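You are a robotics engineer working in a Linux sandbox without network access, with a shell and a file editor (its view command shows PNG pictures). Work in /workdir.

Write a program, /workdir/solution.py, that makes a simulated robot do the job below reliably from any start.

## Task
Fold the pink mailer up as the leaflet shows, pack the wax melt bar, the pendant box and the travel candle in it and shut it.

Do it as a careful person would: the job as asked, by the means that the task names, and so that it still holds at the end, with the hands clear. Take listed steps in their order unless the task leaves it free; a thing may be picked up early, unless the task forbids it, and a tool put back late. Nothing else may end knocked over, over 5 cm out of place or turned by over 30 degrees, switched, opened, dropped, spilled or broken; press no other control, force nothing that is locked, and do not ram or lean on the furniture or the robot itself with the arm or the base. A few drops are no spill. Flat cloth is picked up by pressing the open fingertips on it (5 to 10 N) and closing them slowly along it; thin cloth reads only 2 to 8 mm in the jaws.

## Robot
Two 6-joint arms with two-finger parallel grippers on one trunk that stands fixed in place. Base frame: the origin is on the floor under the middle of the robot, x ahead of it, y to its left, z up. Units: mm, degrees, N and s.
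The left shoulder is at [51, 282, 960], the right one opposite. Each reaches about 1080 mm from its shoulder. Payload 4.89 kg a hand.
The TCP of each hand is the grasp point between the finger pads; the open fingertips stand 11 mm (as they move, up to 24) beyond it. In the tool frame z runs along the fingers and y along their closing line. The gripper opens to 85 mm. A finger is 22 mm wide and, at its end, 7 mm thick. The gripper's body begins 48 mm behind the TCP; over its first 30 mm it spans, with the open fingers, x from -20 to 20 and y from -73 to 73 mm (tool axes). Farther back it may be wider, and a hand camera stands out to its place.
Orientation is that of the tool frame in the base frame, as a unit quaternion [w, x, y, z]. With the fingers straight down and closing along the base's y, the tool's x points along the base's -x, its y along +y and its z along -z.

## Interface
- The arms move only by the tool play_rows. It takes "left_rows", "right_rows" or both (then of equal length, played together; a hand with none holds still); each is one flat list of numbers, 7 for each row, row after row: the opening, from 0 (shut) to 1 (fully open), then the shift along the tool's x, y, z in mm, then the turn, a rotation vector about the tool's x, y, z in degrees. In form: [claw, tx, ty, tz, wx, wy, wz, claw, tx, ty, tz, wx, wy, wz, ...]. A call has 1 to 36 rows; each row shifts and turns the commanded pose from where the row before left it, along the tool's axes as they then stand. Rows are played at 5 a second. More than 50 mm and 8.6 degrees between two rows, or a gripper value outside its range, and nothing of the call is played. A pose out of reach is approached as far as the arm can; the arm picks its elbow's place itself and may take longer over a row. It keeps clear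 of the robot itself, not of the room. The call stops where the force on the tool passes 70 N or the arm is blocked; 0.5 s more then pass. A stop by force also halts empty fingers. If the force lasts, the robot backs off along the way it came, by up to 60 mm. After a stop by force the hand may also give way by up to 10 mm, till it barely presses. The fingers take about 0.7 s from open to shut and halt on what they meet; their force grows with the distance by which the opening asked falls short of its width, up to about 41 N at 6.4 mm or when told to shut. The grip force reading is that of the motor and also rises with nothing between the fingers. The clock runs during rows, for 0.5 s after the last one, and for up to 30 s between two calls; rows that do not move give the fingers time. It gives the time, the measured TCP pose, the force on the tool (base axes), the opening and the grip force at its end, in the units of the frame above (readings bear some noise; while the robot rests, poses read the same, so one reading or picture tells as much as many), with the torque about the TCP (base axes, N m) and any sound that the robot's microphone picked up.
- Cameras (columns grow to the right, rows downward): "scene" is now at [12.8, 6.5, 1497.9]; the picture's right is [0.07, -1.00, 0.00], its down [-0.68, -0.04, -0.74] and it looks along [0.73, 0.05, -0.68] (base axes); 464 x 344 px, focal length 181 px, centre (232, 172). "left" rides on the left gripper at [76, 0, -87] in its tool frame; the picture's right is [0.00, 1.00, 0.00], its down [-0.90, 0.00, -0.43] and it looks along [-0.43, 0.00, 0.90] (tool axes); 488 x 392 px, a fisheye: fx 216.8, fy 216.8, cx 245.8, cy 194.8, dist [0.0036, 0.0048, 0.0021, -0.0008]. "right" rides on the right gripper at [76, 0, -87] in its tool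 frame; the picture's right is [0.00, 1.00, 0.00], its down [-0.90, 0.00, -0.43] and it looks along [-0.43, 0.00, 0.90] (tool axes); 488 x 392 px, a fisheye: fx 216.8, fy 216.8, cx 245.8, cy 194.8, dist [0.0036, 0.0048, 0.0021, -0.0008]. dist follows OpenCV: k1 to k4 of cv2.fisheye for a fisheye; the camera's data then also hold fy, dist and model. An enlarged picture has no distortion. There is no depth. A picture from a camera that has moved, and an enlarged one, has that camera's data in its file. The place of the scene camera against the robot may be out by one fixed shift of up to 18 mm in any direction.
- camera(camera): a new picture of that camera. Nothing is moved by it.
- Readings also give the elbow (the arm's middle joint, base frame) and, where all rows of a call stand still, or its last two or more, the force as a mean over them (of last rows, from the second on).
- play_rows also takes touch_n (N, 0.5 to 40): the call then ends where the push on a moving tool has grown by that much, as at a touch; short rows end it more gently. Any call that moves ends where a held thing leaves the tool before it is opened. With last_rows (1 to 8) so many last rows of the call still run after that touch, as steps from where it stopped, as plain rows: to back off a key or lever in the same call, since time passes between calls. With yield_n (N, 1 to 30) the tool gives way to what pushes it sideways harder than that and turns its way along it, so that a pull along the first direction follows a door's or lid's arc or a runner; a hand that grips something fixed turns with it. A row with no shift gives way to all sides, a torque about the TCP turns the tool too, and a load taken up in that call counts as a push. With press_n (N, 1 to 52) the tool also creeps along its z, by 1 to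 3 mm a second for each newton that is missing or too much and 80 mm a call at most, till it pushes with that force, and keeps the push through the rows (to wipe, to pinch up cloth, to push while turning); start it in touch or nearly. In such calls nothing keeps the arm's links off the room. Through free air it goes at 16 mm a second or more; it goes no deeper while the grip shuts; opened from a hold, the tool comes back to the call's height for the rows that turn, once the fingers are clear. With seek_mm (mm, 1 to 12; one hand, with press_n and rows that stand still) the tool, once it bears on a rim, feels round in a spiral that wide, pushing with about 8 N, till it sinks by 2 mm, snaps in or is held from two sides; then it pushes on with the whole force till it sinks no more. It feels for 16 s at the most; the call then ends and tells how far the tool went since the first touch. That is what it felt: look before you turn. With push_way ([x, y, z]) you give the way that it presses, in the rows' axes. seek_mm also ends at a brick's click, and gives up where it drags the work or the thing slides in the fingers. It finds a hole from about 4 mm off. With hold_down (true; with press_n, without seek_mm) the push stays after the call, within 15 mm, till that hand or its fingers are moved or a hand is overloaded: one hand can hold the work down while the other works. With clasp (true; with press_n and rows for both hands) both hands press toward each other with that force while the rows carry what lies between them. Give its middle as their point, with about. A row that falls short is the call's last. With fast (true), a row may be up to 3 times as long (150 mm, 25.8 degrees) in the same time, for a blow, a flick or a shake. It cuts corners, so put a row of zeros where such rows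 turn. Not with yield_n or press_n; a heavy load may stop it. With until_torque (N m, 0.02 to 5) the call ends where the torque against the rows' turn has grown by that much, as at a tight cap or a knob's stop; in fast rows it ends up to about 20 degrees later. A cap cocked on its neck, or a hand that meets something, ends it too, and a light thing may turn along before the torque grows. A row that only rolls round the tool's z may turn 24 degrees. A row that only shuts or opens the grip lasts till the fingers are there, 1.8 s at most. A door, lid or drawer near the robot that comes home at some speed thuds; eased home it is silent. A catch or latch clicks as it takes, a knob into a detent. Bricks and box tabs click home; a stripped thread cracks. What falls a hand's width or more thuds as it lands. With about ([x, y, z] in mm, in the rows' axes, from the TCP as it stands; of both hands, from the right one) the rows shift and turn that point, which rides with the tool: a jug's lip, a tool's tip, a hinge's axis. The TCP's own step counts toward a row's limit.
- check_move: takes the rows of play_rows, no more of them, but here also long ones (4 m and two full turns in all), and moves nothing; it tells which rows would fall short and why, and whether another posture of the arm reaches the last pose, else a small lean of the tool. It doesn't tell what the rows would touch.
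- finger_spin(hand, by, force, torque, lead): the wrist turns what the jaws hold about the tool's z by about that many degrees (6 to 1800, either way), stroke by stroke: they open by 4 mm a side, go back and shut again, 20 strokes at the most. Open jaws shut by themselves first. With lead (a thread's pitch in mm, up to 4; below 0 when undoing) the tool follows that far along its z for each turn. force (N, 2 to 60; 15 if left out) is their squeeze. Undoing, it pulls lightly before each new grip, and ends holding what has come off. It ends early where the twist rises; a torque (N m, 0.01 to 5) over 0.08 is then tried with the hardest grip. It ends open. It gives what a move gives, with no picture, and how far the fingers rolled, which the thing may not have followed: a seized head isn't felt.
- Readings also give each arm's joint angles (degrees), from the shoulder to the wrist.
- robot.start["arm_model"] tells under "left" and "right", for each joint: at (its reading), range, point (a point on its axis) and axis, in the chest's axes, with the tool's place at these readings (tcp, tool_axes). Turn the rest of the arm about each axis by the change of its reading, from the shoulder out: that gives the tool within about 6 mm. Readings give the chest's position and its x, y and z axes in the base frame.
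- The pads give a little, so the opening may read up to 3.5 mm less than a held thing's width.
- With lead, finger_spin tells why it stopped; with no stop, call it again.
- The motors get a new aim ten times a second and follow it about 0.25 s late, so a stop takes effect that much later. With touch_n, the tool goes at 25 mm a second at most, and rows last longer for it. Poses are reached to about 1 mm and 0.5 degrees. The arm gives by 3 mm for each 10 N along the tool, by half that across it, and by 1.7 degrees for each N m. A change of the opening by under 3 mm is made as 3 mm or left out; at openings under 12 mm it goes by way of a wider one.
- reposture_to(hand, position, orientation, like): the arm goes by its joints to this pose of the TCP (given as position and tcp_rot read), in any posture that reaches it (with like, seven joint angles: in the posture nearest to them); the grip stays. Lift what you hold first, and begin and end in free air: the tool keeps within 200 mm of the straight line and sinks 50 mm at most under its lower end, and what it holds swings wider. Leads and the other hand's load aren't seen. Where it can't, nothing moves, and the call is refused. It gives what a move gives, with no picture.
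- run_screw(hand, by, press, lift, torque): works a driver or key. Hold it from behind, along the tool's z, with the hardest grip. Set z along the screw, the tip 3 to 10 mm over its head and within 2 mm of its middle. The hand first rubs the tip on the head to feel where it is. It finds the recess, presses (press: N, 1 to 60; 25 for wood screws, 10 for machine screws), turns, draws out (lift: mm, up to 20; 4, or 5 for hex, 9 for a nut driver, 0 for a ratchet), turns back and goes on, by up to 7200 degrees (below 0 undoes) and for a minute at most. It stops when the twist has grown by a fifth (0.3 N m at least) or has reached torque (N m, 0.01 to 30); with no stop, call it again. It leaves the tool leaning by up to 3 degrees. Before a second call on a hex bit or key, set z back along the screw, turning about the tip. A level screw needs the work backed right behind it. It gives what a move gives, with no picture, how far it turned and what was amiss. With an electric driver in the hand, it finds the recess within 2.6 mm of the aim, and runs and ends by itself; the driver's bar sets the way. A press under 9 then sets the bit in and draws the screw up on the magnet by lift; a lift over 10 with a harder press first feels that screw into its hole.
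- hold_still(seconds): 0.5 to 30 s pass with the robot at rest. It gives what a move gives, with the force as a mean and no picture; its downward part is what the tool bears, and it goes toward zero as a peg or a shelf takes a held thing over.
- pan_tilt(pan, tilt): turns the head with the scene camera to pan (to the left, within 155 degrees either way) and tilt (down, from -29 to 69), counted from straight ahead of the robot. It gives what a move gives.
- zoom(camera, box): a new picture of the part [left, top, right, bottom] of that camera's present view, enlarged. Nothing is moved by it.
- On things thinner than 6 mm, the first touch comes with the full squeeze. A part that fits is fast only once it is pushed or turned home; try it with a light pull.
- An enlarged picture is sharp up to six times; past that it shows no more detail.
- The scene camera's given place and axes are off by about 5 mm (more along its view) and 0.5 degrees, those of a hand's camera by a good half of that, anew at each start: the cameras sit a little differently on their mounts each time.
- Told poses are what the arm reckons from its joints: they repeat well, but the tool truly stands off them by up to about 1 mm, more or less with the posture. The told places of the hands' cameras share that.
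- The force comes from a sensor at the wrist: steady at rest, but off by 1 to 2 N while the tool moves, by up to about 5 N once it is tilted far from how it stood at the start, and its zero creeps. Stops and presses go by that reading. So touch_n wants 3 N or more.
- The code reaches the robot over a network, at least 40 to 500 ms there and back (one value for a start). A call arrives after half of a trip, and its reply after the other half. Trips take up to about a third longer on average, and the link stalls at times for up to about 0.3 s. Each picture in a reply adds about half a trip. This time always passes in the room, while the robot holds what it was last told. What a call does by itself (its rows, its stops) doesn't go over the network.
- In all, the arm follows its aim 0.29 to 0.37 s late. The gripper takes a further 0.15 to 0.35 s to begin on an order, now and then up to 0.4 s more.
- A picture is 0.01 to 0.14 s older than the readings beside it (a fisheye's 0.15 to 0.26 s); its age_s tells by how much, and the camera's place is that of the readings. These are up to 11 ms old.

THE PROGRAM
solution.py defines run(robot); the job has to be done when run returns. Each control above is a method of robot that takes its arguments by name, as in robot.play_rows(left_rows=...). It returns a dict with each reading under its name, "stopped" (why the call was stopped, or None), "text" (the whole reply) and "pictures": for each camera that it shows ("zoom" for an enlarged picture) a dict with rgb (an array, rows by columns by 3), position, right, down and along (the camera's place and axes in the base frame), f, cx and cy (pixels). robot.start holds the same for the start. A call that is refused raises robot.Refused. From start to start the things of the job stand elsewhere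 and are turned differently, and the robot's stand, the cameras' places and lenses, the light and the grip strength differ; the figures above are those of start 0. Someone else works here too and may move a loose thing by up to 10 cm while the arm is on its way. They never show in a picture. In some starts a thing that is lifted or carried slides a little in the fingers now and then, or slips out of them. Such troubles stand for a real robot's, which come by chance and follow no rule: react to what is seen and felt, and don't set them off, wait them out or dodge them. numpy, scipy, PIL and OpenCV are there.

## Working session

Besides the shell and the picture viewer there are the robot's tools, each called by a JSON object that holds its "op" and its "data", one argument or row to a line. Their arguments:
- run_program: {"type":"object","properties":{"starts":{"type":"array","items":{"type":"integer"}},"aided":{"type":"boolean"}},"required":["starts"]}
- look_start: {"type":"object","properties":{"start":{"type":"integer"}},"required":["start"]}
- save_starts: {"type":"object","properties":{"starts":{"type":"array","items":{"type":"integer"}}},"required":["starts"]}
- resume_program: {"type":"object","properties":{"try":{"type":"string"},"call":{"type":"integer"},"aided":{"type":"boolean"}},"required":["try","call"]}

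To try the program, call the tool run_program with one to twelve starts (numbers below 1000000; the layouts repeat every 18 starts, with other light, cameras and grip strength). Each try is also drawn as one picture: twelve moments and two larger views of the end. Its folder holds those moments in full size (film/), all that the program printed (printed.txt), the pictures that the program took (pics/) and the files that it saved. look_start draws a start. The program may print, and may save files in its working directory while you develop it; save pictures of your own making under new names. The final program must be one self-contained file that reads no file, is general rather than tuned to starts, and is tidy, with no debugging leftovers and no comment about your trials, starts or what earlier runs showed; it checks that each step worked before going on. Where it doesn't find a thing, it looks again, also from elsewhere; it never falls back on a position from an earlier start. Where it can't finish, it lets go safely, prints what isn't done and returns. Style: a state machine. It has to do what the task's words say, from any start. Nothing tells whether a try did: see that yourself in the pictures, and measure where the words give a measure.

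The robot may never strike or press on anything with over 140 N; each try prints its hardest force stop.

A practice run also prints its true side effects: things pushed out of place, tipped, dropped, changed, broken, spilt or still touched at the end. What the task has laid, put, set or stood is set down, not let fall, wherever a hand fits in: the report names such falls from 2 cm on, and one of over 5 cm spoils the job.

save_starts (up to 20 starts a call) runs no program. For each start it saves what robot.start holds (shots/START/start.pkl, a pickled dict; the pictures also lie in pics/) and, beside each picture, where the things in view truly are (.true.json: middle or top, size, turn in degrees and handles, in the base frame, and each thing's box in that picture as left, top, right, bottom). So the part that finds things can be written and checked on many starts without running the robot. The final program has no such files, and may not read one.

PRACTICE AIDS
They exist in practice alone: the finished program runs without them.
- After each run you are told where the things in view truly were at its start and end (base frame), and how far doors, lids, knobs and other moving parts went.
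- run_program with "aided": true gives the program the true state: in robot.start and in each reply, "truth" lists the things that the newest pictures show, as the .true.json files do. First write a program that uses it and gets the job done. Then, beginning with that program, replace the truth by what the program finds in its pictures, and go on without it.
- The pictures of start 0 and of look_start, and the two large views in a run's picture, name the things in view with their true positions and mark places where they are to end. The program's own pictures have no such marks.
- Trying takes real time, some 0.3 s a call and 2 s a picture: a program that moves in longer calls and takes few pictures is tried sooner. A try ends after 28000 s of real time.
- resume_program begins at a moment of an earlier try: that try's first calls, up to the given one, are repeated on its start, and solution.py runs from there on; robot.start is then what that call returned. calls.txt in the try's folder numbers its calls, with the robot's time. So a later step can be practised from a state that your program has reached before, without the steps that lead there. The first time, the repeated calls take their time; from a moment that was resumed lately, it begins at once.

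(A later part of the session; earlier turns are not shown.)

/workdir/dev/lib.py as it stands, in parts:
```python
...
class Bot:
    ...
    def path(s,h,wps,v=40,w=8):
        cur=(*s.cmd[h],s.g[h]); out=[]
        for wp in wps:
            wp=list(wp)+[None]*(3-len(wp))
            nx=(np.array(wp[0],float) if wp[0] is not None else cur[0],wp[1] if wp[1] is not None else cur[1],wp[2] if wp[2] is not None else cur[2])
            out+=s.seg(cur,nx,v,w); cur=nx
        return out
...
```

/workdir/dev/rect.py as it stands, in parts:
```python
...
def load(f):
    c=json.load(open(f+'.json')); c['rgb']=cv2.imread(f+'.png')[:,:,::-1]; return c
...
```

{"op": "run_program", "data": {
  "starts": [5000,5019,5038,5057,5076,5095,5114,5133,5152,5171]
}}

```text
start 5000: the program ran to its end; ended at 819 s after 306 calls; force stops 0; side effects: none; picture: runs/082_start5000/film.png
truly, at the start (base frame, mm): pink mailer middle [738.0, 163.0, 741.0], turned -73.0 degrees; wax melt bar middle [963.0, -104.0, 752.0], turned -11.0 degrees; pink mailer inside top [742.0, 164.0, 743.0], turned -73.0 degrees; pendant box middle [943.0, -186.0, 752.0], turned -18.0 degrees; travel candle middle [923.0, -269.0, 752.0], turned -8.0 degrees; pink mailer left outer wall middle [701.0, 285.0, 741.0], turned to -0.0 degrees (shut 90.0, open 0.0); pink mailer left front ear middle [622.0, 247.0, 741.0], turned to -0.0 degrees (shut 90.0, open 0.0); pink mailer left wall top middle [690.0, 320.0, 741.0], turned to 0.0 degrees (shut 90.0, open 0.0); pink mailer left inner wall middle [680.0, 356.0, 741.0], turned to 0.0 degrees (shut 90.0, open 0.0); pink mailer left back ear middle [788.0, 297.0, 741.0], turned to 0.0 degrees (shut 90.0, open 0.0); pink mailer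 front wall middle [654.0, 137.0, 741.0], turned to 0.0 degrees (shut 90.0, open 0.0); pink mailer back wall middle [822.0, 188.0, 741.0], turned to -0.0 degrees (shut 90.0, open 0.0); order tray middle [943.0, -186.0, 745.0], turned -14.0 degrees; pink mailer left lid wing middle [874.0, 315.0, 741.0], turned to 0.0 degrees (shut 90.0, open 0.0); pink mailer right inner wall middle [796.0, -30.0, 741.0], turned to 0.0 degrees (shut 90.0, open 0.0); pink mailer right front ear middle [688.0, 29.0, 741.0], turned to -0.0 degrees (shut 90.0, open 0.0)
truly, at the end (base frame, mm): pink mailer right wall top middle [696.0, 80.0, 810.0], turned to 89.3 degrees (shut 90.0, open 0.0); pink mailer right outer wall middle [696.0, 77.0, 776.0], turned to 89.6 degrees (shut 90.0, open 0.0); pink mailer right lid wing middle [697.0, 89.0, 782.0], turned to 92.6 degrees (shut 90.0, open 0.0); pink mailer left wall top middle [697.0, 260.0, 809.0], turned to 93.3 degrees (shut 90.0, open 0.0); pink mailer left outer wall middle [697.0, 264.0, 776.0], turned to 89.6 degrees (shut 90.0, open 0.0); pink mailer left inner wall middle [697.0, 256.0, 776.0], turned to 86.1 degrees (shut 90.0, open 0.0); pink mailer lid middle [697.0, 170.0, 807.0], turned to 91.4 degrees (shut 90.0, open 0.0); pink mailer front wall middle [642.0, 170.0, 775.0], turned to 89.3 degrees (shut 90.0, open 0.0); order tray middle [943.0, -186.0, 745.0], turned -14.0 degrees
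truly, parts that move: pink mailer left outer wall turns from 90 (shut) to 0 (open) degrees: -0 at the start, -0 to 90.4 on the way, 89.6 at the end; pink mailer left front ear turns from 90 (shut) to 0 (open) degrees: -0 at the start, -0 to 155.8 on the way, 89.5 at the end; pink mailer left wall top turns from 90 (shut) to 0 (open) degrees: 0 at the start, 0 to 99.3 on the way, 93.3 at the end; pink mailer left inner wall turns from 90 (shut) to 0 (open) degrees: 0 at the start, 0 to 110.5 on the way, 86.1 at the end; pink mailer left back ear turns from 90 (shut) to 0 (open) degrees: 0 at the start, -71.4 to 158.1 on the way, 89.5 at the end; pink mailer front wall turns from 90 (shut) to 0 (open) degrees: 0 at the start, -3.1 to 90 on the way, 89.3 at the end; pink mailer back wall turns from 90 (shut) to 0 (open) degrees: -0 at the start, -0.4 to 159.1 on the way, 91 at the end; pink mailer left lid wing turns from 90 (shut) to 0 (open) degrees: 0 at the start, 0 to 157.6 on the way, 93.4 at the end
The mailer is folded, packed and shut.

start 5019: the program ran to its end; ended at 769 s after 300 calls; force stops 0; side effects: none; picture: runs/082_start5019/film.png
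truly, at the start (base frame, mm): pink mailer middle [773.0, 167.0, 741.0], turned -83.0 degrees; wax melt bar middle [973.0, -240.0, 752.0], turned -87.0 degrees; pink mailer inside top [777.0, 168.0, 743.0], turned -83.0 degrees; pendant box middle [888.0, -240.0, 752.0], turned -94.0 degrees; travel candle middle [803.0, -239.0, 752.0], turned -84.0 degrees; pink mailer left front ear middle [674.0, 271.0, 741.0], turned to -0.0 degrees (shut 90.0, open 0.0); pink mailer front wall middle [686.0, 157.0, 741.0], turned to 0.0 degrees (shut 90.0, open 0.0); pink mailer left outer wall middle [758.0, 294.0, 741.0], turned to -0.0 degrees (shut 90.0, open 0.0); pink mailer left wall top middle [754.0, 331.0, 741.0], turned to 0.0 degrees (shut 90.0, open 0.0); pink mailer left inner wall middle [750.0, 368.0, 741.0], turned to 0.0 degrees (shut 90.0, open 0.0); pink mailer right front ear middle [700.0, 44.0, 741.0], turned to -0.0 degrees (shut 90.0, open 0.0); order tray middle [888.0, -240.0, 745.0], turned -90.0 degrees; pink mailer left back ear middle [846.0, 291.0, 741.0], turned to 0.0 degrees (shut 90.0, open 0.0); pink mailer back wall middle [861.0, 178.0, 741.0], turned to -0.0 degrees (shut 90.0, open 0.0); pink mailer right outer wall middle [788.0, 41.0, 741.0], turned to -0.0 degrees (shut 90.0, open 0.0); pink mailer right inner wall middle [796.0, -33.0, 741.0], turned to 0.0 degrees (shut 90.0, open 0.0)
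truly, at the end (base frame, mm): pink mailer middle [697.0, 172.0, 741.0], turned -88.0 degrees; pink mailer right wall top middle [699.0, 82.0, 810.0], turned to 87.0 degrees (shut 90.0, open 0.0); pink mailer right outer wall middle [699.0, 79.0, 776.0], turned to 89.6 degrees (shut 90.0, open 0.0); pink mailer right lid wing middle [701.0, 91.0, 782.0], turned to 93.1 degrees (shut 90.0, open 0.0); pink mailer left wall top middle [695.0, 262.0, 810.0], turned to 89.7 degrees (shut 90.0, open 0.0); pink mailer left outer wall middle [695.0, 266.0, 776.0], turned to 89.6 degrees (shut 90.0, open 0.0); pink mailer left inner wall middle [695.0, 258.0, 776.0], turned to 89.7 degrees (shut 90.0, open 0.0); pink mailer lid middle [697.0, 172.0, 807.0], turned to 91.4 degrees (shut 90.0, open 0.0); pink mailer front wall middle [643.0, 171.0, 775.0], turned to 89.3 degrees (shut 90.0, open 0.0); order tray middle [888.0, -240.0, 745.0], turned -90.0 degrees
truly, parts that move: pink mailer left front ear turns from 90 (shut) to 0 (open) degrees: -0 at the start, -0 to 156.1 on the way, 89.5 at the end; pink mailer front wall turns from 90 (shut) to 0 (open) degrees: 0 at the start, -3 to 90 on the way, 89.3 at the end; pink mailer left outer wall turns from 90 (shut) to 0 (open) degrees: -0 at the start, -0 to 90.4 on the way, 89.6 at the end; pink mailer left wall top turns from 90 (shut) to 0 (open) degrees: 0 at the start, 0 to 99.3 on the way, 89.7 at the end; pink mailer left inner wall turns from 90 (shut) to 0 (open) degrees: 0 at the start, 0 to 109.3 on the way, 89.7 at the end; pink mailer right front ear turns from 90 (shut) to 0 (open) degrees: -0 at the start, -0 to 153.8 on the way, 89.8 at the end; pink mailer left back ear turns from 90 (shut) to 0 (open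) degrees: 0 at the start, -71.6 to 158.4 on the way, 89.5 at the end; pink mailer back wall turns from 90 (shut) to 0 (open) degrees: -0 at the start, -0.3 to 159.1 on the way, 91 at the end
The mailer is folded, packed and shut.

start 5038: the program ran to its end; ended at 770 s after 306 calls; force stops 0; side effects: none; picture: runs/082_start5038/film.png
truly, at the start (base frame, mm): pink mailer middle [768.0, 235.0, 741.0], turned -106.0 degrees; wax melt bar middle [779.0, -254.0, 752.0], turned -171.0 degrees; pink mailer inside top [772.0, 234.0, 743.0], turned -106.0 degrees; pendant box middle [769.0, -169.0, 752.0], turned -178.0 degrees; travel candle middle [760.0, -85.0, 752.0], turned -168.0 degrees; order tray middle [769.0, -169.0, 745.0], turned -174.0 degrees; pink mailer front wall middle [684.0, 260.0, 741.0], turned to 0.0 degrees (shut 90.0, open 0.0); pink mailer right front ear middle [653.0, 150.0, 741.0], turned to -0.0 degrees (shut 90.0, open 0.0); pink mailer right inner wall middle [711.0, 42.0, 741.0], turned to 0.0 degrees (shut 90.0, open 0.0); pink mailer right outer wall middle [732.0, 113.0, 741.0], turned to -0.0 degrees (shut 90.0, open 0.0); pink mailer left front ear middle [717.0, 369.0, 741.0], turned to -0.0 degrees (shut 90.0, open 0.0); pink mailer right wall top middle [722.0, 77.0, 741.0], turned to 0.0 degrees (shut 90.0, open 0.0); pink mailer left outer wall middle [804.0, 358.0, 741.0], turned to -0.0 degrees (shut 90.0, open 0.0); pink mailer back wall middle [852.0, 211.0, 741.0], turned to -0.0 degrees (shut 90.0, open 0.0); pink mailer right back ear middle [819.0, 102.0, 741.0], turned to 0.0 degrees (shut 90.0, open 0.0); pink mailer left wall top middle [814.0, 394.0, 741.0], turned to 0.0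 degrees (shut 90.0, open 0.0)
truly, at the end (base frame, mm): pink mailer middle [696.0, 169.0, 741.0], turned -90.0 degrees; pink mailer right wall top middle [695.0, 79.0, 810.0], turned to 89.6 degrees (shut 90.0, open 0.0); pink mailer right outer wall middle [695.0, 76.0, 776.0], turned to 89.6 degrees (shut 90.0, open 0.0); pink mailer right lid wing middle [697.0, 88.0, 782.0], turned to 91.7 degrees (shut 90.0, open 0.0); pink mailer left wall top middle [696.0, 259.0, 810.0], turned to 87.7 degrees (shut 90.0, open 0.0); pink mailer left outer wall middle [696.0, 263.0, 776.0], turned to 89.6 degrees (shut 90.0, open 0.0); pink mailer left inner wall middle [696.0, 255.0, 776.0], turned to 91.7 degrees (shut 90.0, open 0.0); pink mailer lid middle [696.0, 169.0, 807.0], turned to 91.4 degrees (shut 90.0, open 0.0); order tray middle [769.0, -169.0, 745.0], turned -174.0 degrees; pink mailer front wall middle [641.0, 169.0, 775.0], turned to 89.3 degrees (shut 90.0, open 0.0)
truly, parts that move: pink mailer front wall turns from 90 (shut) to 0 (open) degrees: 0 at the start, -3.1 to 90 on the way, 89.3 at the end; pink mailer right front ear turns from 90 (shut) to 0 (open) degrees: -0 at the start, -0 to 154.5 on the way, 89.5 at the end; pink mailer right inner wall turns from 90 (shut) to 0 (open) degrees: 0 at the start, 0 to 109 on the way, 89.7 at the end; pink mailer right outer wall turns from 90 (shut) to 0 (open) degrees: -0 at the start, -0 to 90.4 on the way, 89.6 at the end; pink mailer left front ear turns from 90 (shut) to 0 (open) degrees: -0 at the start, -0 to 156.1 on the way, 89.5 at the end; pink mailer right wall top turns from 90 (shut) to 0 (open) degrees: 0 at the start, 0 to 99.3 on the way, 89.6 at the end; pink mailer left outer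 wall turns from 90 (shut) to 0 (open) degrees: -0 at the start, -0 to 90.4 on the way, 89.6 at the end; pink mailer back wall turns from 90 (shut) to 0 (open) degrees: -0 at the start, -0.4 to 159.4 on the way, 91 at the end
The mailer is folded, packed and shut.

start 5057: the program ran to its end; ended at 747 s after 297 calls; force stops 0; side effects: none; picture: runs/082_start5057/film.png
truly, at the start (base frame, mm): pink mailer middle [733.0, 248.0, 741.0], turned -87.0 degrees; wax melt bar middle [733.0, -96.0, 752.0], turned 78.0 degrees; pink mailer inside top [737.0, 248.0, 743.0], turned -87.0 degrees; pendant box middle [815.0, -119.0, 752.0], turned 71.0 degrees; travel candle middle [897.0, -141.0, 752.0], turned 81.0 degrees; pink mailer left front ear middle [640.0, 356.0, 741.0], turned to -0.0 degrees (shut 90.0, open 0.0); pink mailer left outer wall middle [726.0, 375.0, 741.0], turned to -0.0 degrees (shut 90.0, open 0.0); pink mailer left wall top middle [723.0, 412.0, 741.0], turned to 0.0 degrees (shut 90.0, open 0.0); pink mailer left inner wall middle [721.0, 449.0, 741.0], turned to 0.0 degrees (shut 90.0, open 0.0); pink mailer front wall middle [645.0, 243.0, 741.0], turned to 0.0 degrees (shut 90.0, open 0.0); pink mailer left back ear middle [813.0, 367.0, 741.0], turned to 0.0 degrees (shut 90.0, open 0.0); pink mailer back wall middle [821.0, 253.0, 741.0], turned to -0.0 degrees (shut 90.0, open 0.0); pink mailer right front ear middle [653.0, 129.0, 741.0], turned to -0.0 degrees (shut 90.0, open 0.0); pink mailer right outer wall middle [741.0, 121.0, 741.0], turned to -0.0 degrees (shut 90.0, open 0.0); pink mailer left lid wing middle [901.0, 365.0, 741.0], turned to 0.0 degrees (shut 90.0, open 0.0); order tray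 middle [815.0, -119.0, 745.0], turned 75.0 degrees
truly, at the end (base frame, mm): pink mailer right wall top middle [695.0, 81.0, 809.0], turned to 93.0 degrees (shut 90.0, open 0.0); pink mailer right outer wall middle [695.0, 77.0, 776.0], turned to 89.6 degrees (shut 90.0, open 0.0); pink mailer right lid wing middle [697.0, 90.0, 782.0], turned to 91.6 degrees (shut 90.0, open 0.0); pink mailer left wall top middle [697.0, 261.0, 809.0], turned to 92.2 degrees (shut 90.0, open 0.0); pink mailer left outer wall middle [697.0, 265.0, 776.0], turned to 89.6 degrees (shut 90.0, open 0.0); pink mailer left inner wall middle [697.0, 257.0, 776.0], turned to 87.2 degrees (shut 90.0, open 0.0); pink mailer lid middle [696.0, 171.0, 807.0], turned to 91.4 degrees (shut 90.0, open 0.0); order tray middle [816.0, -118.0, 745.0], turned 75.0 degrees; pink mailer front wall middle [642.0, 171.0, 775.0], turned to 89.3 degrees (shut 90.0, open 0.0)
truly, parts that move: pink mailer left front ear turns from 90 (shut) to 0 (open) degrees: -0 at the start, -0 to 150.7 on the way, 89.5 at the end; pink mailer left outer wall turns from 90 (shut) to 0 (open) degrees: -0 at the start, -0 to 90.4 on the way, 89.6 at the end; pink mailer left wall top turns from 90 (shut) to 0 (open) degrees: 0 at the start, 0 to 99.4 on the way, 92.2 at the end; pink mailer left inner wall turns from 90 (shut) to 0 (open) degrees: 0 at the start, 0 to 108.8 on the way, 87.2 at the end; pink mailer front wall turns from 90 (shut) to 0 (open) degrees: 0 at the start, -3 to 89.9 on the way, 89.3 at the end; pink mailer left back ear turns from 90 (shut) to 0 (open) degrees: 0 at the start, -69.3 to 157.4 on the way, 89.5 at the end; pink mailer back wall turns from 90 (shut) to 0 (open) degrees: -0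 at the start, -0.3 to 158.4 on the way, 91 at the end; pink mailer right front ear turns from 90 (shut) to 0 (open) degrees: -0 at the start, -0 to 156.6 on the way, 89.5 at the end
The mailer is folded, packed and shut.

start 5076: the program ran to its end; ended at 884 s after 324 calls; force stops 0; side effects: none; picture: runs/082_start5076/film.png
truly, at the start (base frame, mm): pink mailer middle [772.0, 156.0, 741.0], turned -88.0 degrees; wax melt bar middle [1012.0, -197.0, 752.0], turned -73.0 degrees; pink mailer inside top [776.0, 156.0, 743.0], turned -88.0 degrees; pendant box middle [929.0, -217.0, 752.0], turned -80.0 degrees; travel candle middle [847.0, -237.0, 752.0], turned -70.0 degrees; pink mailer left front ear middle [681.0, 266.0, 741.0], turned to -0.0 degrees (shut 90.0, open 0.0); pink mailer front wall middle [685.0, 152.0, 741.0], turned to 0.0 degrees (shut 90.0, open 0.0); pink mailer left outer wall middle [767.0, 284.0, 741.0], turned to -0.0 degrees (shut 90.0, open 0.0); pink mailer left wall top middle [765.0, 321.0, 741.0], turned to 0.0 degrees (shut 90.0, open 0.0); pink mailer left inner wall middle [764.0, 358.0, 741.0], turned to 0.0 degrees (shut 90.0, open 0.0); pink mailer left back ear middle [854.0, 274.0, 741.0], turned to 0.0 degrees (shut 90.0, open 0.0); pink mailer right inner wall middle [781.0, -45.0, 741.0], turned to 0.0 degrees (shut 90.0, open 0.0); pink mailer right front ear middle [691.0, 39.0, 741.0], turned to -0.0 degrees (shut 90.0, open 0.0); pink mailer back wall middle [860.0, 160.0, 741.0], turned to -0.0 degrees (shut 90.0, open 0.0); pink mailer right wall top middle [779.0, -9.0, 741.0], turned to 0.0 degrees (shut 90.0, open 0.0); order tray middle [929.0, -217.0, 745.0], turned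 -76.0 degrees
truly, at the end (base frame, mm): pink mailer middle [698.0, 170.0, 741.0], turned -90.0 degrees; pink mailer right wall top middle [698.0, 80.0, 809.0], turned to 91.0 degrees (shut 90.0, open 0.0); pink mailer right outer wall middle [698.0, 77.0, 776.0], turned to 89.6 degrees (shut 90.0, open 0.0); pink mailer right lid wing middle [700.0, 89.0, 782.0], turned to 92.3 degrees (shut 90.0, open 0.0); pink mailer left wall top middle [699.0, 260.0, 810.0], turned to 87.3 degrees (shut 90.0, open 0.0); pink mailer left outer wall middle [699.0, 264.0, 776.0], turned to 89.6 degrees (shut 90.0, open 0.0); pink mailer left inner wall middle [699.0, 257.0, 776.0], turned to 92.1 degrees (shut 90.0, open 0.0); pink mailer lid middle [699.0, 170.0, 807.0], turned to 91.4 degrees (shut 90.0, open 0.0); pink mailer tuck flap middle [647.0, 170.0, 775.0], turned to 88.2 degrees (shut 90.0, open 0.0); pink mailer front wall middle [644.0, 170.0, 775.0], turned to 89.3 degrees (shut 90.0, open 0.0); order tray middle [930.0, -217.0, 745.0], turned -76.0 degrees
truly, parts that move: pink mailer left front ear turns from 90 (shut) to 0 (open) degrees: -0 at the start, -0 to 155.6 on the way, 89.5 at the end; pink mailer front wall turns from 90 (shut) to 0 (open) degrees: 0 at the start, -3 to 90 on the way, 89.3 at the end; pink mailer left outer wall turns from 90 (shut) to 0 (open) degrees: -0 at the start, -0 to 90.4 on the way, 89.6 at the end; pink mailer left wall top turns from 90 (shut) to 0 (open) degrees: 0 at the start, 0 to 99.3 on the way, 87.3 at the end; pink mailer left inner wall turns from 90 (shut) to 0 (open) degrees: 0 at the start, 0 to 110.3 on the way, 92.1 at the end; pink mailer left back ear turns from 90 (shut) to 0 (open) degrees: 0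 at the start, -71.4 to 160.5 on the way, 89.5 at the end; pink mailer right inner wall turns from 90 (shut) to 0 (open) degrees: 0 at the start, 0 to 110.1 on the way, 88.4 at the end; pink mailer right front ear turns from 90 (shut) to 0 (open) degrees: -0 at the start, -0 to 154.2 on the way, 89.5 at the end
The mailer is folded, packed and shut.

start 5095: the program ran to its end; ended at 845 s after 318 calls; force stops 0; side effects: none; picture: runs/082_start5095/film.png
truly, at the start (base frame, mm): pink mailer middle [778.0, 92.0, 741.0], turned -69.0 degrees; wax melt bar middle [710.0, -276.0, 752.0], turned 110.0 degrees; pink mailer inside top [782.0, 94.0, 743.0], turned -69.0 degrees; pendant box middle [791.0, -251.0, 752.0], turned 103.0 degrees; travel candle middle [872.0, -225.0, 752.0], turned 113.0 degrees; pink mailer left front ear middle [656.0, 167.0, 741.0], turned to -0.0 degrees (shut 90.0, open 0.0); pink mailer left outer wall middle [731.0, 211.0, 741.0], turned to -0.0 degrees (shut 90.0, open 0.0); pink mailer left wall top middle [718.0, 246.0, 741.0], turned to 0.0 degrees (shut 90.0, open 0.0); pink mailer left inner wall middle [704.0, 280.0, 741.0], turned to 0.0 degrees (shut 90.0, open 0.0); order tray middle [791.0, -251.0, 745.0], turned 107.0 degrees; pink mailer front wall middle [696.0, 60.0, 741.0], turned to 0.0 degrees (shut 90.0, open 0.0); pink mailer left back ear middle [817.0, 230.0, 741.0], turned to 0.0 degrees (shut 90.0, open 0.0); pink mailer back wall middle [860.0, 124.0, 741.0], turned to -0.0 degrees (shut 90.0, open 0.0); pink mailer right front ear middle [739.0, -45.0, 741.0], turned to -0.0 degrees (shut 90.0, open 0.0); pink mailer left lid wing middle [901.0, 256.0, 741.0], turned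 to 0.0 degrees (shut 90.0, open 0.0); pink mailer right outer wall middle [825.0, -26.0, 741.0], turned to -0.0 degrees (shut 90.0, open 0.0)
truly, at the end (base frame, mm): pink mailer middle [696.0, 169.0, 741.0], turned -90.0 degrees; pink mailer right wall top middle [696.0, 79.0, 810.0], turned to 87.9 degrees (shut 90.0, open 0.0); pink mailer right outer wall middle [696.0, 76.0, 776.0], turned to 89.6 degrees (shut 90.0, open 0.0); pink mailer right lid wing middle [698.0, 88.0, 782.0], turned to 91.7 degrees (shut 90.0, open 0.0); pink mailer left wall top middle [697.0, 260.0, 810.0], turned to 88.4 degrees (shut 90.0, open 0.0); pink mailer left outer wall middle [697.0, 263.0, 776.0], turned to 89.6 degrees (shut 90.0, open 0.0); pink mailer left inner wall middle [697.0, 256.0, 776.0], turned to 91.0 degrees (shut 90.0, open 0.0); pink mailer lid middle [697.0, 169.0, 807.0], turned to 91.4 degrees (shut 90.0, open 0.0); pink mailer front wall middle [642.0, 170.0, 775.0], turned to 89.3 degrees (shut 90.0, open 0.0); order tray middle [791.0, -251.0, 745.0], turned 107.0 degrees
truly, parts that move: pink mailer left front ear turns from 90 (shut) to 0 (open) degrees: -0 at the start, -0 to 155.9 on the way, 89.5 at the end; pink mailer left outer wall turns from 90 (shut) to 0 (open) degrees: -0 at the start, -0 to 90.4 on the way, 89.6 at the end; pink mailer left wall top turns from 90 (shut) to 0 (open) degrees: 0 at the start, 0 to 99.3 on the way, 88.4 at the end; pink mailer left inner wall turns from 90 (shut) to 0 (open) degrees: 0 at the start, 0 to 109.1 on the way, 91 at the end; pink mailer front wall turns from 90 (shut) to 0 (open) degrees: 0 at the start, -3 to 90.2 on the way, 89.3 at the end; pink mailer left back ear turns from 90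 (shut) to 0 (open) degrees: 0 at the start, -71.2 to 158.7 on the way, 89.5 at the end; pink mailer back wall turns from 90 (shut) to 0 (open) degrees: -0 at the start, -0.3 to 159 on the way, 91 at the end; pink mailer right front ear turns from 90 (shut) to 0 (open) degrees: -0 at the start, -0 to 155 on the way, 89.5 at the end
The mailer is folded, packed and shut.

start 5114: the program ran to its end; ended at 845 s after 315 calls; force stops 0; side effects: none; picture: runs/082_start5114/film.png
truly, at the start (base frame, mm): pink mailer middle [756.0, 175.0, 741.0], turned -93.0 degrees; wax melt bar middle [774.0, -315.0, 752.0], turned -165.0 degrees; pink mailer inside top [760.0, 175.0, 743.0], turned -93.0 degrees; pendant box middle [757.0, -232.0, 752.0], turned -172.0 degrees; travel candle middle [739.0, -149.0, 752.0], turned -162.0 degrees; pink mailer left front ear middle [676.0, 293.0, 741.0], turned to -0.0 degrees (shut 90.0, open 0.0); order tray middle [757.0, -232.0, 745.0], turned -168.0 degrees; pink mailer left outer wall middle [763.0, 302.0, 741.0], turned to -0.0 degrees (shut 90.0, open 0.0); pink mailer front wall middle [669.0, 180.0, 741.0], turned to 0.0 degrees (shut 90.0, open 0.0); pink mailer left wall top middle [766.0, 339.0, 741.0], turned to 0.0 degrees (shut 90.0, open 0.0); pink mailer left inner wall middle [768.0, 376.0, 741.0], turned to 0.0 degrees (shut 90.0, open 0.0); pink mailer left back ear middle [849.0, 284.0, 741.0], turned to 0.0 degrees (shut 90.0, open 0.0); pink mailer back wall middle [844.0, 170.0, 741.0], turned to -0.0 degrees (shut 90.0, open 0.0); pink mailer right front ear middle [663.0, 66.0, 741.0], turned to -0.0 degrees (shut 90.0, open 0.0); pink mailer right inner wall middle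 [745.0, -26.0, 741.0], turned to 0.0 degrees (shut 90.0, open 0.0); pink mailer right outer wall middle [749.0, 48.0, 741.0], turned to -0.0 degrees (shut 90.0, open 0.0)
truly, at the end (base frame, mm): pink mailer right wall top middle [697.0, 78.0, 809.0], turned to 92.1 degrees (shut 90.0, open 0.0); pink mailer right outer wall middle [697.0, 74.0, 776.0], turned to 89.6 degrees (shut 90.0, open 0.0); pink mailer right lid wing middle [699.0, 88.0, 782.0], turned to 94.1 degrees (shut 90.0, open 0.0); pink mailer left wall top middle [699.0, 258.0, 810.0], turned to 86.7 degrees (shut 90.0, open 0.0); pink mailer left outer wall middle [699.0, 261.0, 776.0], turned to 89.6 degrees (shut 90.0, open 0.0); pink mailer left inner wall middle [699.0, 254.0, 776.0], turned to 92.7 degrees (shut 90.0, open 0.0); pink mailer lid middle [699.0, 168.0, 807.0], turned to 91.4 degrees (shut 90.0, open 0.0); pink mailer front wall middle [644.0, 168.0, 775.0], turned to 89.3 degrees (shut 90.0, open 0.0); order tray middle [757.0, -232.0, 745.0], turned -168.0 degrees
truly, parts that move: pink mailer left front ear turns from 90 (shut) to 0 (open) degrees: -0 at the start, -0 to 155 on the way, 89.5 at the end; pink mailer left outer wall turns from 90 (shut) to 0 (open) degrees: -0 at the start, -0.1 to 90.4 on the way, 89.6 at the end; pink mailer front wall turns from 90 (shut) to 0 (open) degrees: 0 at the start, -3.1 to 90 on the way, 89.3 at the end; pink mailer left wall top turns from 90 (shut) to 0 (open) degrees: 0 at the start, 0 to 99.4 on the way, 86.7 at the end; pink mailer left inner wall turns from 90 (shut) to 0 (open) degrees: 0 at the start, 0 to 108.7 on the way, 92.7 at the end; pink mailer left back ear turns from 90 (shut) to 0 (open) degrees: 0 at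 the start, -69.9 to 158.3 on the way, 89.5 at the end; pink mailer back wall turns from 90 (shut) to 0 (open) degrees: -0 at the start, -0.4 to 158.6 on the way, 91 at the end; pink mailer right front ear turns from 90 (shut) to 0 (open) degrees: -0 at the start, -0 to 155.4 on the way, 89.5 at the end
The mailer is folded, packed and shut.

start 5133: the program ran to its end; ended at 784 s after 313 calls; force stops 0; side effects: none; picture: runs/082_start5133/film.png
truly, at the start (base frame, mm): pink mailer middle [744.0, 253.0, 741.0], turned -103.0 degrees; wax melt bar middle [892.0, -91.0, 752.0], turned -81.0 degrees; pink mailer inside top [748.0, 252.0, 743.0], turned -103.0 degrees; pendant box middle [807.0, -100.0, 752.0], turned -88.0 degrees; travel candle middle [723.0, -108.0, 752.0], turned -78.0 degrees; pink mailer left front ear middle [684.0, 383.0, 741.0], turned to -0.0 degrees (shut 90.0, open 0.0); pink mailer left wall top middle [780.0, 414.0, 741.0], turned to 0.0 degrees (shut 90.0, open 0.0); pink mailer left outer wall middle [772.0, 377.0, 741.0], turned to -0.0 degrees (shut 90.0, open 0.0); pink mailer left inner wall middle [788.0, 450.0, 741.0], turned to 0.0 degrees (shut 90.0, open 0.0); pink mailer front wall middle [658.0, 272.0, 741.0], turned to 0.0 degrees (shut 90.0, open 0.0); pink mailer left back ear middle [853.0, 345.0, 741.0], turned to 0.0 degrees (shut 90.0, open 0.0); pink mailer right inner wall middle [700.0, 56.0, 741.0], turned to 0.0 degrees (shut 90.0, open 0.0); order tray middle [807.0, -100.0, 745.0], turned -84.0 degrees; pink mailer right wall top middle [708.0, 92.0, 741.0], turned to 0.0 degrees (shut 90.0, open 0.0); pink mailer back wall middle [830.0, 234.0, 741.0], turned to -0.0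 degrees (shut 90.0, open 0.0); pink mailer right front ear middle [634.0, 161.0, 741.0], turned to -0.0 degrees (shut 90.0, open 0.0)
truly, at the end (base frame, mm): pink mailer right wall top middle [696.0, 80.0, 809.0], turned to 90.6 degrees (shut 90.0, open 0.0); pink mailer right outer wall middle [696.0, 77.0, 776.0], turned to 89.6 degrees (shut 90.0, open 0.0); pink mailer right lid wing middle [697.0, 90.0, 782.0], turned to 94.0 degrees (shut 90.0, open 0.0); pink mailer left wall top middle [695.0, 260.0, 810.0], turned to 85.8 degrees (shut 90.0, open 0.0); pink mailer left outer wall middle [695.0, 264.0, 776.0], turned to 89.6 degrees (shut 90.0, open 0.0); pink mailer left inner wall middle [695.0, 257.0, 777.0], turned to 93.5 degrees (shut 90.0, open 0.0); order tray middle [808.0, -99.0, 745.0], turned -84.0 degrees; pink mailer lid middle [696.0, 170.0, 807.0], turned to 91.4 degrees (shut 90.0, open 0.0); pink mailer front wall middle [641.0, 170.0, 775.0], turned to 89.3 degrees (shut 90.0, open 0.0)
truly, parts that move: pink mailer left front ear turns from 90 (shut) to 0 (open) degrees: -0 at the start, -0 to 156.1 on the way, 89.5 at the end; pink mailer left wall top turns from 90 (shut) to 0 (open) degrees: 0 at the start, 0 to 99.3 on the way, 85.8 at the end; pink mailer left outer wall turns from 90 (shut) to 0 (open) degrees: -0 at the start, -0 to 90.4 on the way, 89.6 at the end; pink mailer left inner wall turns from 90 (shut) to 0 (open) degrees: 0 at the start, 0 to 108.8 on the way, 93.5 at the end; pink mailer front wall turns from 90 (shut) to 0 (open) degrees: 0 at the start, -3 to 89.9 on the way, 89.3 at the end; pink mailer left back ear turns from 90 (shut) to 0 (open) degrees: 0 at the start, -71 to 159.4 on the way, 89.5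 at the end; pink mailer right inner wall turns from 90 (shut) to 0 (open) degrees: 0 at the start, 0 to 109.2 on the way, 88.8 at the end; pink mailer right wall top turns from 90 (shut) to 0 (open) degrees: 0 at the start, 0 to 99.5 on the way, 90.6 at the end
Did not manage to take the travel candle (try 1).
The mailer is folded, packed and shut.

start 5152: the program ran to its end; ended at 833 s after 304 calls; force stops 0; side effects: none; picture: runs/082_start5152/film.png
truly, at the start (base frame, mm): pink mailer middle [757.0, 226.0, 741.0], turned -106.0 degrees; wax melt bar middle [864.0, -168.0, 752.0], turned -90.0 degrees; pink mailer inside top [761.0, 225.0, 743.0], turned -106.0 degrees; pendant box middle [779.0, -165.0, 752.0], turned -97.0 degrees; travel candle middle [694.0, -161.0, 752.0], turned -87.0 degrees; pink mailer front wall middle [673.0, 250.0, 741.0], turned to 0.0 degrees (shut 90.0, open 0.0); pink mailer right front ear middle [642.0, 141.0, 741.0], turned to -0.0 degrees (shut 90.0, open 0.0); pink mailer left front ear middle [706.0, 359.0, 741.0], turned to -0.0 degrees (shut 90.0, open 0.0); pink mailer right outer wall middle [721.0, 103.0, 741.0], turned to -0.0 degrees (shut 90.0, open 0.0); pink mailer left outer wall middle [793.0, 348.0, 741.0], turned to -0.0 degrees (shut 90.0, open 0.0); pink mailer right wall top middle [711.0, 67.0, 741.0], turned to 0.0 degrees (shut 90.0, open 0.0); pink mailer left wall top middle [803.0, 384.0, 741.0], turned to 0.0 degrees (shut 90.0, open 0.0); pink mailer right inner wall middle [701.0, 32.0, 741.0], turned to 0.0 degrees (shut 90.0, open 0.0); order tray middle [779.0, -165.0, 745.0], turned -93.0 degrees; pink mailer back wall middle [842.0, 201.0, 741.0],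 turned to -0.0 degrees (shut 90.0, open 0.0); pink mailer left inner wall middle [814.0, 419.0, 741.0], turned to 0.0 degrees (shut 90.0, open 0.0)
truly, at the end (base frame, mm): pink mailer right wall top middle [696.0, 78.0, 809.0], turned to 90.6 degrees (shut 90.0, open 0.0); pink mailer right outer wall middle [696.0, 75.0, 776.0], turned to 89.6 degrees (shut 90.0, open 0.0); pink mailer right lid wing middle [698.0, 87.0, 782.0], turned to 93.1 degrees (shut 90.0, open 0.0); pink mailer left wall top middle [699.0, 258.0, 810.0], turned to 86.4 degrees (shut 90.0, open 0.0); pink mailer left outer wall middle [699.0, 262.0, 776.0], turned to 89.6 degrees (shut 90.0, open 0.0); pink mailer left inner wall middle [699.0, 254.0, 776.0], turned to 93.0 degrees (shut 90.0, open 0.0); pink mailer lid middle [698.0, 168.0, 807.0], turned to 91.4 degrees (shut 90.0, open 0.0); order tray middle [779.0, -165.0, 745.0], turned -93.0 degrees; pink mailer front wall middle [643.0, 169.0, 775.0], turned to 89.3 degrees (shut 90.0, open 0.0)
truly, parts that move: pink mailer front wall turns from 90 (shut) to 0 (open) degrees: 0 at the start, -3.1 to 89.9 on the way, 89.3 at the end; pink mailer right front ear turns from 90 (shut) to 0 (open) degrees: -0 at the start, -0 to 153.1 on the way, 89.8 at the end; pink mailer left front ear turns from 90 (shut) to 0 (open) degrees: -0 at the start, -0 to 156.5 on the way, 89.5 at the end; pink mailer right outer wall turns from 90 (shut) to 0 (open) degrees: -0 at the start, -0 to 90.4 on the way, 89.6 at the end; pink mailer left outer wall turns from 90 (shut) to 0 (open) degrees: -0 at the start, -0 to 90.4 on the way, 89.6 at the end; pink mailer right wall top turns from 90 (shut) to 0 (open) degrees: 0 at the start, 0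 to 99.4 on the way, 90.6 at the end; pink mailer left wall top turns from 90 (shut) to 0 (open) degrees: 0 at the start, 0 to 99.3 on the way, 86.4 at the end; pink mailer right inner wall turns from 90 (shut) to 0 (open) degrees: 0 at the start, 0 to 109.4 on the way, 88.8 at the end
The mailer is folded, packed and shut.

start 5171: the program ran to its end; ended at 788 s after 315 calls; force stops 0; side effects: none; picture: runs/082_start5171/film.png
truly, at the start (base frame, mm): pink mailer middle [728.0, 232.0, 741.0], turned -113.0 degrees; wax melt bar middle [922.0, -84.0, 752.0], turned -66.0 degrees; pink mailer inside top [732.0, 230.0, 743.0], turned -113.0 degrees; pendant box middle [843.0, -114.0, 752.0], turned -73.0 degrees; travel candle middle [763.0, -145.0, 752.0], turned -63.0 degrees; pink mailer front wall middle [648.0, 267.0, 741.0], turned to 0.0 degrees (shut 90.0, open 0.0); pink mailer right front ear middle [604.0, 162.0, 741.0], turned to -0.0 degrees (shut 90.0, open 0.0); pink mailer left front ear middle [694.0, 371.0, 741.0], turned to -0.0 degrees (shut 90.0, open 0.0); pink mailer right outer wall middle [678.0, 115.0, 741.0], turned to -0.0 degrees (shut 90.0, open 0.0); pink mailer right wall top middle [663.0, 80.0, 741.0], turned to 0.0 degrees (shut 90.0, open 0.0); pink mailer left outer wall middle [779.0, 349.0, 741.0], turned to -0.0 degrees (shut 90.0, open 0.0); pink mailer right inner wall middle [648.0, 47.0, 741.0], turned to 0.0 degrees (shut 90.0, open 0.0); pink mailer back wall middle [809.0, 197.0, 741.0], turned to -0.0 degrees (shut 90.0, open 0.0); pink mailer right back ear middle [762.0, 93.0, 741.0], turned to 0.0 degrees (shut 90.0, open 0.0); pink mailer left wall top middle [794.0, 383.0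, 741.0], turned to 0.0 degrees (shut 90.0, open 0.0); pink mailer left back ear middle [853.0, 302.0, 741.0], turned to 0.0 degrees (shut 90.0, open 0.0)
truly, at the end (base frame, mm): pink mailer right wall top middle [696.0, 80.0, 810.0], turned to 85.7 degrees (shut 90.0, open 0.0); pink mailer right outer wall middle [696.0, 77.0, 776.0], turned to 89.6 degrees (shut 90.0, open 0.0); pink mailer right lid wing middle [698.0, 89.0, 782.0], turned to 91.9 degrees (shut 90.0, open 0.0); pink mailer right inner wall middle [696.0, 84.0, 777.0], turned to 93.7 degrees (shut 90.0, open 0.0); pink mailer left wall top middle [697.0, 260.0, 810.0], turned to 89.0 degrees (shut 90.0, open 0.0); pink mailer left outer wall middle [697.0, 264.0, 776.0], turned to 89.6 degrees (shut 90.0, open 0.0); pink mailer left inner wall middle [697.0, 256.0, 776.0], turned to 90.3 degrees (shut 90.0, open 0.0); pink mailer lid middle [697.0, 170.0, 807.0], turned to 91.4 degrees (shut 90.0, open 0.0); order tray middle [843.0, -114.0, 745.0], turned -69.0 degrees; pink mailer front wall middle [642.0, 170.0, 775.0], turned to 89.3 degrees (shut 90.0, open 0.0)
truly, parts that move: pink mailer front wall turns from 90 (shut) to 0 (open) degrees: 0 at the start, -3 to 89.9 on the way, 89.3 at the end; pink mailer right front ear turns from 90 (shut) to 0 (open) degrees: -0 at the start, -0 to 156.3 on the way, 89.8 at the end; pink mailer left front ear turns from 90 (shut) to 0 (open) degrees: -0 at the start, -0 to 153.5 on the way, 89.5 at the end; pink mailer right outer wall turns from 90 (shut) to 0 (open) degrees: -0 at the start, -0 to 90.4 on the way, 89.6 at the end; pink mailer right wall top turns from 90 (shut) to 0 (open) degrees: 0 at the start, 0 to 99 on the way, 85.7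 at the end; pink mailer left outer wall turns from 90 (shut) to 0 (open) degrees: -0 at the start, -1.6 to 90.4 on the way, 89.6 at the end; pink mailer right inner wall turns from 90 (shut) to 0 (open) degrees: 0 at the start, 0 to 109.3 on the way, 93.7 at the end; pink mailer back wall turns from 90 (shut) to 0 (open) degrees: -0 at the start, -0.3 to 159.2 on the way, 91 at the end
The mailer is folded, packed and shut.
```

```bash
cd /workdir; cat dev/ends.py; python3 dev/ends.py 082; ls runs/082_start5000 runs/082_start5000/film; ls runs/082_start5000/pics | tail -12
```

```text
import sys,glob,os
from PIL import Image, ImageDraw
runs=sorted(glob.glob(f'/workdir/runs/{sys.argv[1]}_start*'))
W,H=250,200
cols=2; rows=(len(runs)+cols-1)//cols
out=Image.new('RGB',(3*W*cols,H*rows))
for k,r in enumerate(runs):
    pics=sorted(glob.glob(r+'/pics/*.png'))
    a=Image.open(pics[-3]); b=Image.open(pics[-1]); f=Image.open(r+'/film.png')
    tiles=[a.crop((140,40,360,216)).resize((W,H)), b.crop((110,60,380,276)).resize((W,H)), f.crop((740,660,1140,980)).resize((W,H))]
    for i,t in enumerate(tiles): out.paste(t,((k%cols)*3*W+i*W,(k//cols)*H))
    ImageDraw.Draw(out).text(((k%cols)*3*W+3,(k//cols)*H+3),os.path.basename(r),fill=(255,255,0))
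out.save('/workdir/view/a.png')
runs/082_start5000:
calls.txt
film
film.png
pics
printed.txt
solution.py

runs/082_start5000/film:
00_0s.png
01_28s.png
02_70s.png
03_109s.png
04_138s.png
05_182s.png
06_258s.png
07_328s.png
08_413s.png
09_515s.png
10_711s.png
11_819s.png
289_right.json
289_right.png
298_right.json
298_right.png
308_right.json
308_right.png
326_left.json
326_left.png
346_left.json
346_left.png
353_left.json
353_left.png
```

View /workdir/view/a.png

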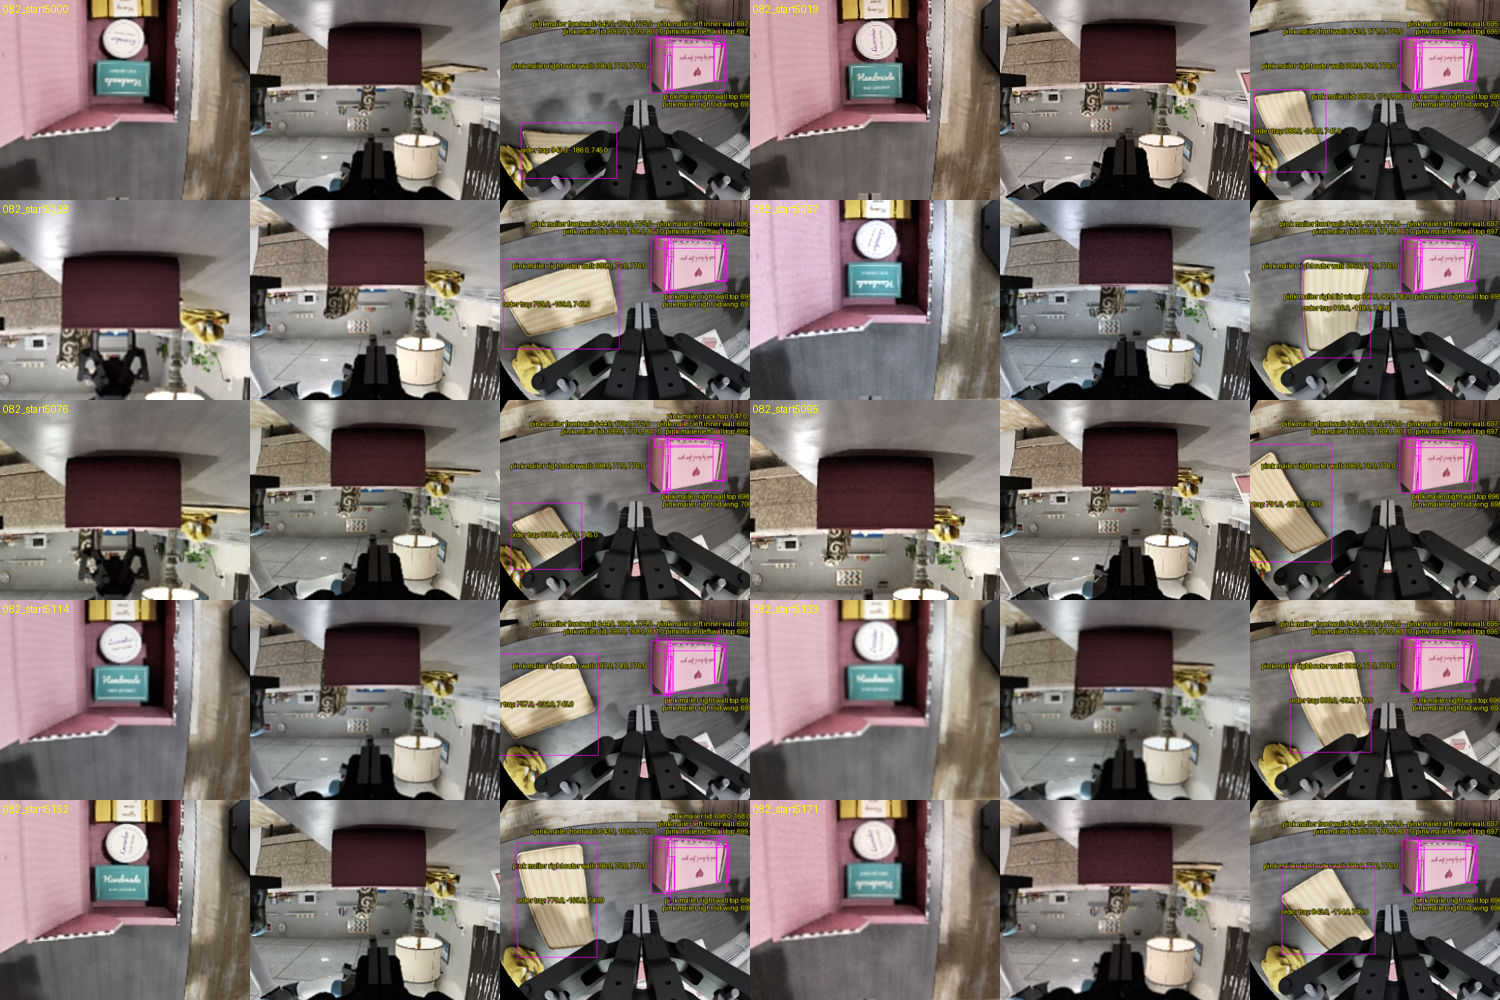

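```bash
cd /workdir; cat > /tmp/p.py <<'E'
import glob,json,os,numpy as np
from PIL import Image, ImageDraw
out=Image.new('RGB',(488*3,392))
for k,s in enumerate((5038,5076,5095)):
    pics=sorted(glob.glob(f'/workdir/runs/082_start{s}/pics/*_left.png'))
    for p in pics[::-1]:
        j=json.load(open(p[:-3]+'json'))
        al=j.get('along') or j.get('camera',{}).get('along')
        if al[2]<-0.7: break
    out.paste(Image.open(p),(488*k,0)); ImageDraw.Draw(out).text((488*k+3,3),f'{s} '+os.path.basename(p),fill=(255,255,0))
out.save('/workdir/view/b.png')
E
python3 /tmp/p.py; grep -n "" runs/082_start5133/calls.txt | sed -n 215,262p | cut -c1-170
```

```text
215:215 541.1 s play_rows
216:216 541.1 s camera
217:217 546.1 s play_rows
218:218 547.8 s play_rows
219:219 551.2 s play_rows
220:220 552.1 s play_rows
221:221 554.0 s play_rows
222:222 555.9 s play_rows
223:223 559.4 s play_rows
224:224 559.5 s camera
225:225 563.4 s play_rows
226:226 563.5 s camera
227:227 563.8 s check_move
228:228 565.9 s play_rows
229:229 566.0 s camera
230:230 566.2 s check_move
231:231 567.5 s play_rows
232:232 569.8 s play_rows
233:233 571.7 s play_rows
234:234 572.6 s play_rows
235:235 574.1 s play_rows
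236:236 575.2 s play_rows
237:237 576.7 s play_rows
238:238 577.8 s play_rows
239:239 579.8 s play_rows
240:240 579.9 s camera
241:241 580.2 s check_move
242:242 582.3 s play_rows
243:243 582.4 s camera
244:244 582.6 s check_move
245:245 583.9 s play_rows
246:246 586.2 s play_rows
247:247 587.6 s play_rows
248:248 588.5 s play_rows
249:249 594.2 s play_rows
250:250 595.3 s play_rows
251:251 596.8 s play_rows
252:252 598.4 s play_rows
253:253 599.7 s play_rows
254:254 599.8 s camera
255:255 602.9 s play_rows
256:256 606.8 s play_rows
257:257 608.7 s play_rows
258:258 610.0 s play_rows
259:259 611.5 s play_rows
260:260 613.4 s play_rows
261:261 616.9 s play_rows
262:262 617.1 s camera
```

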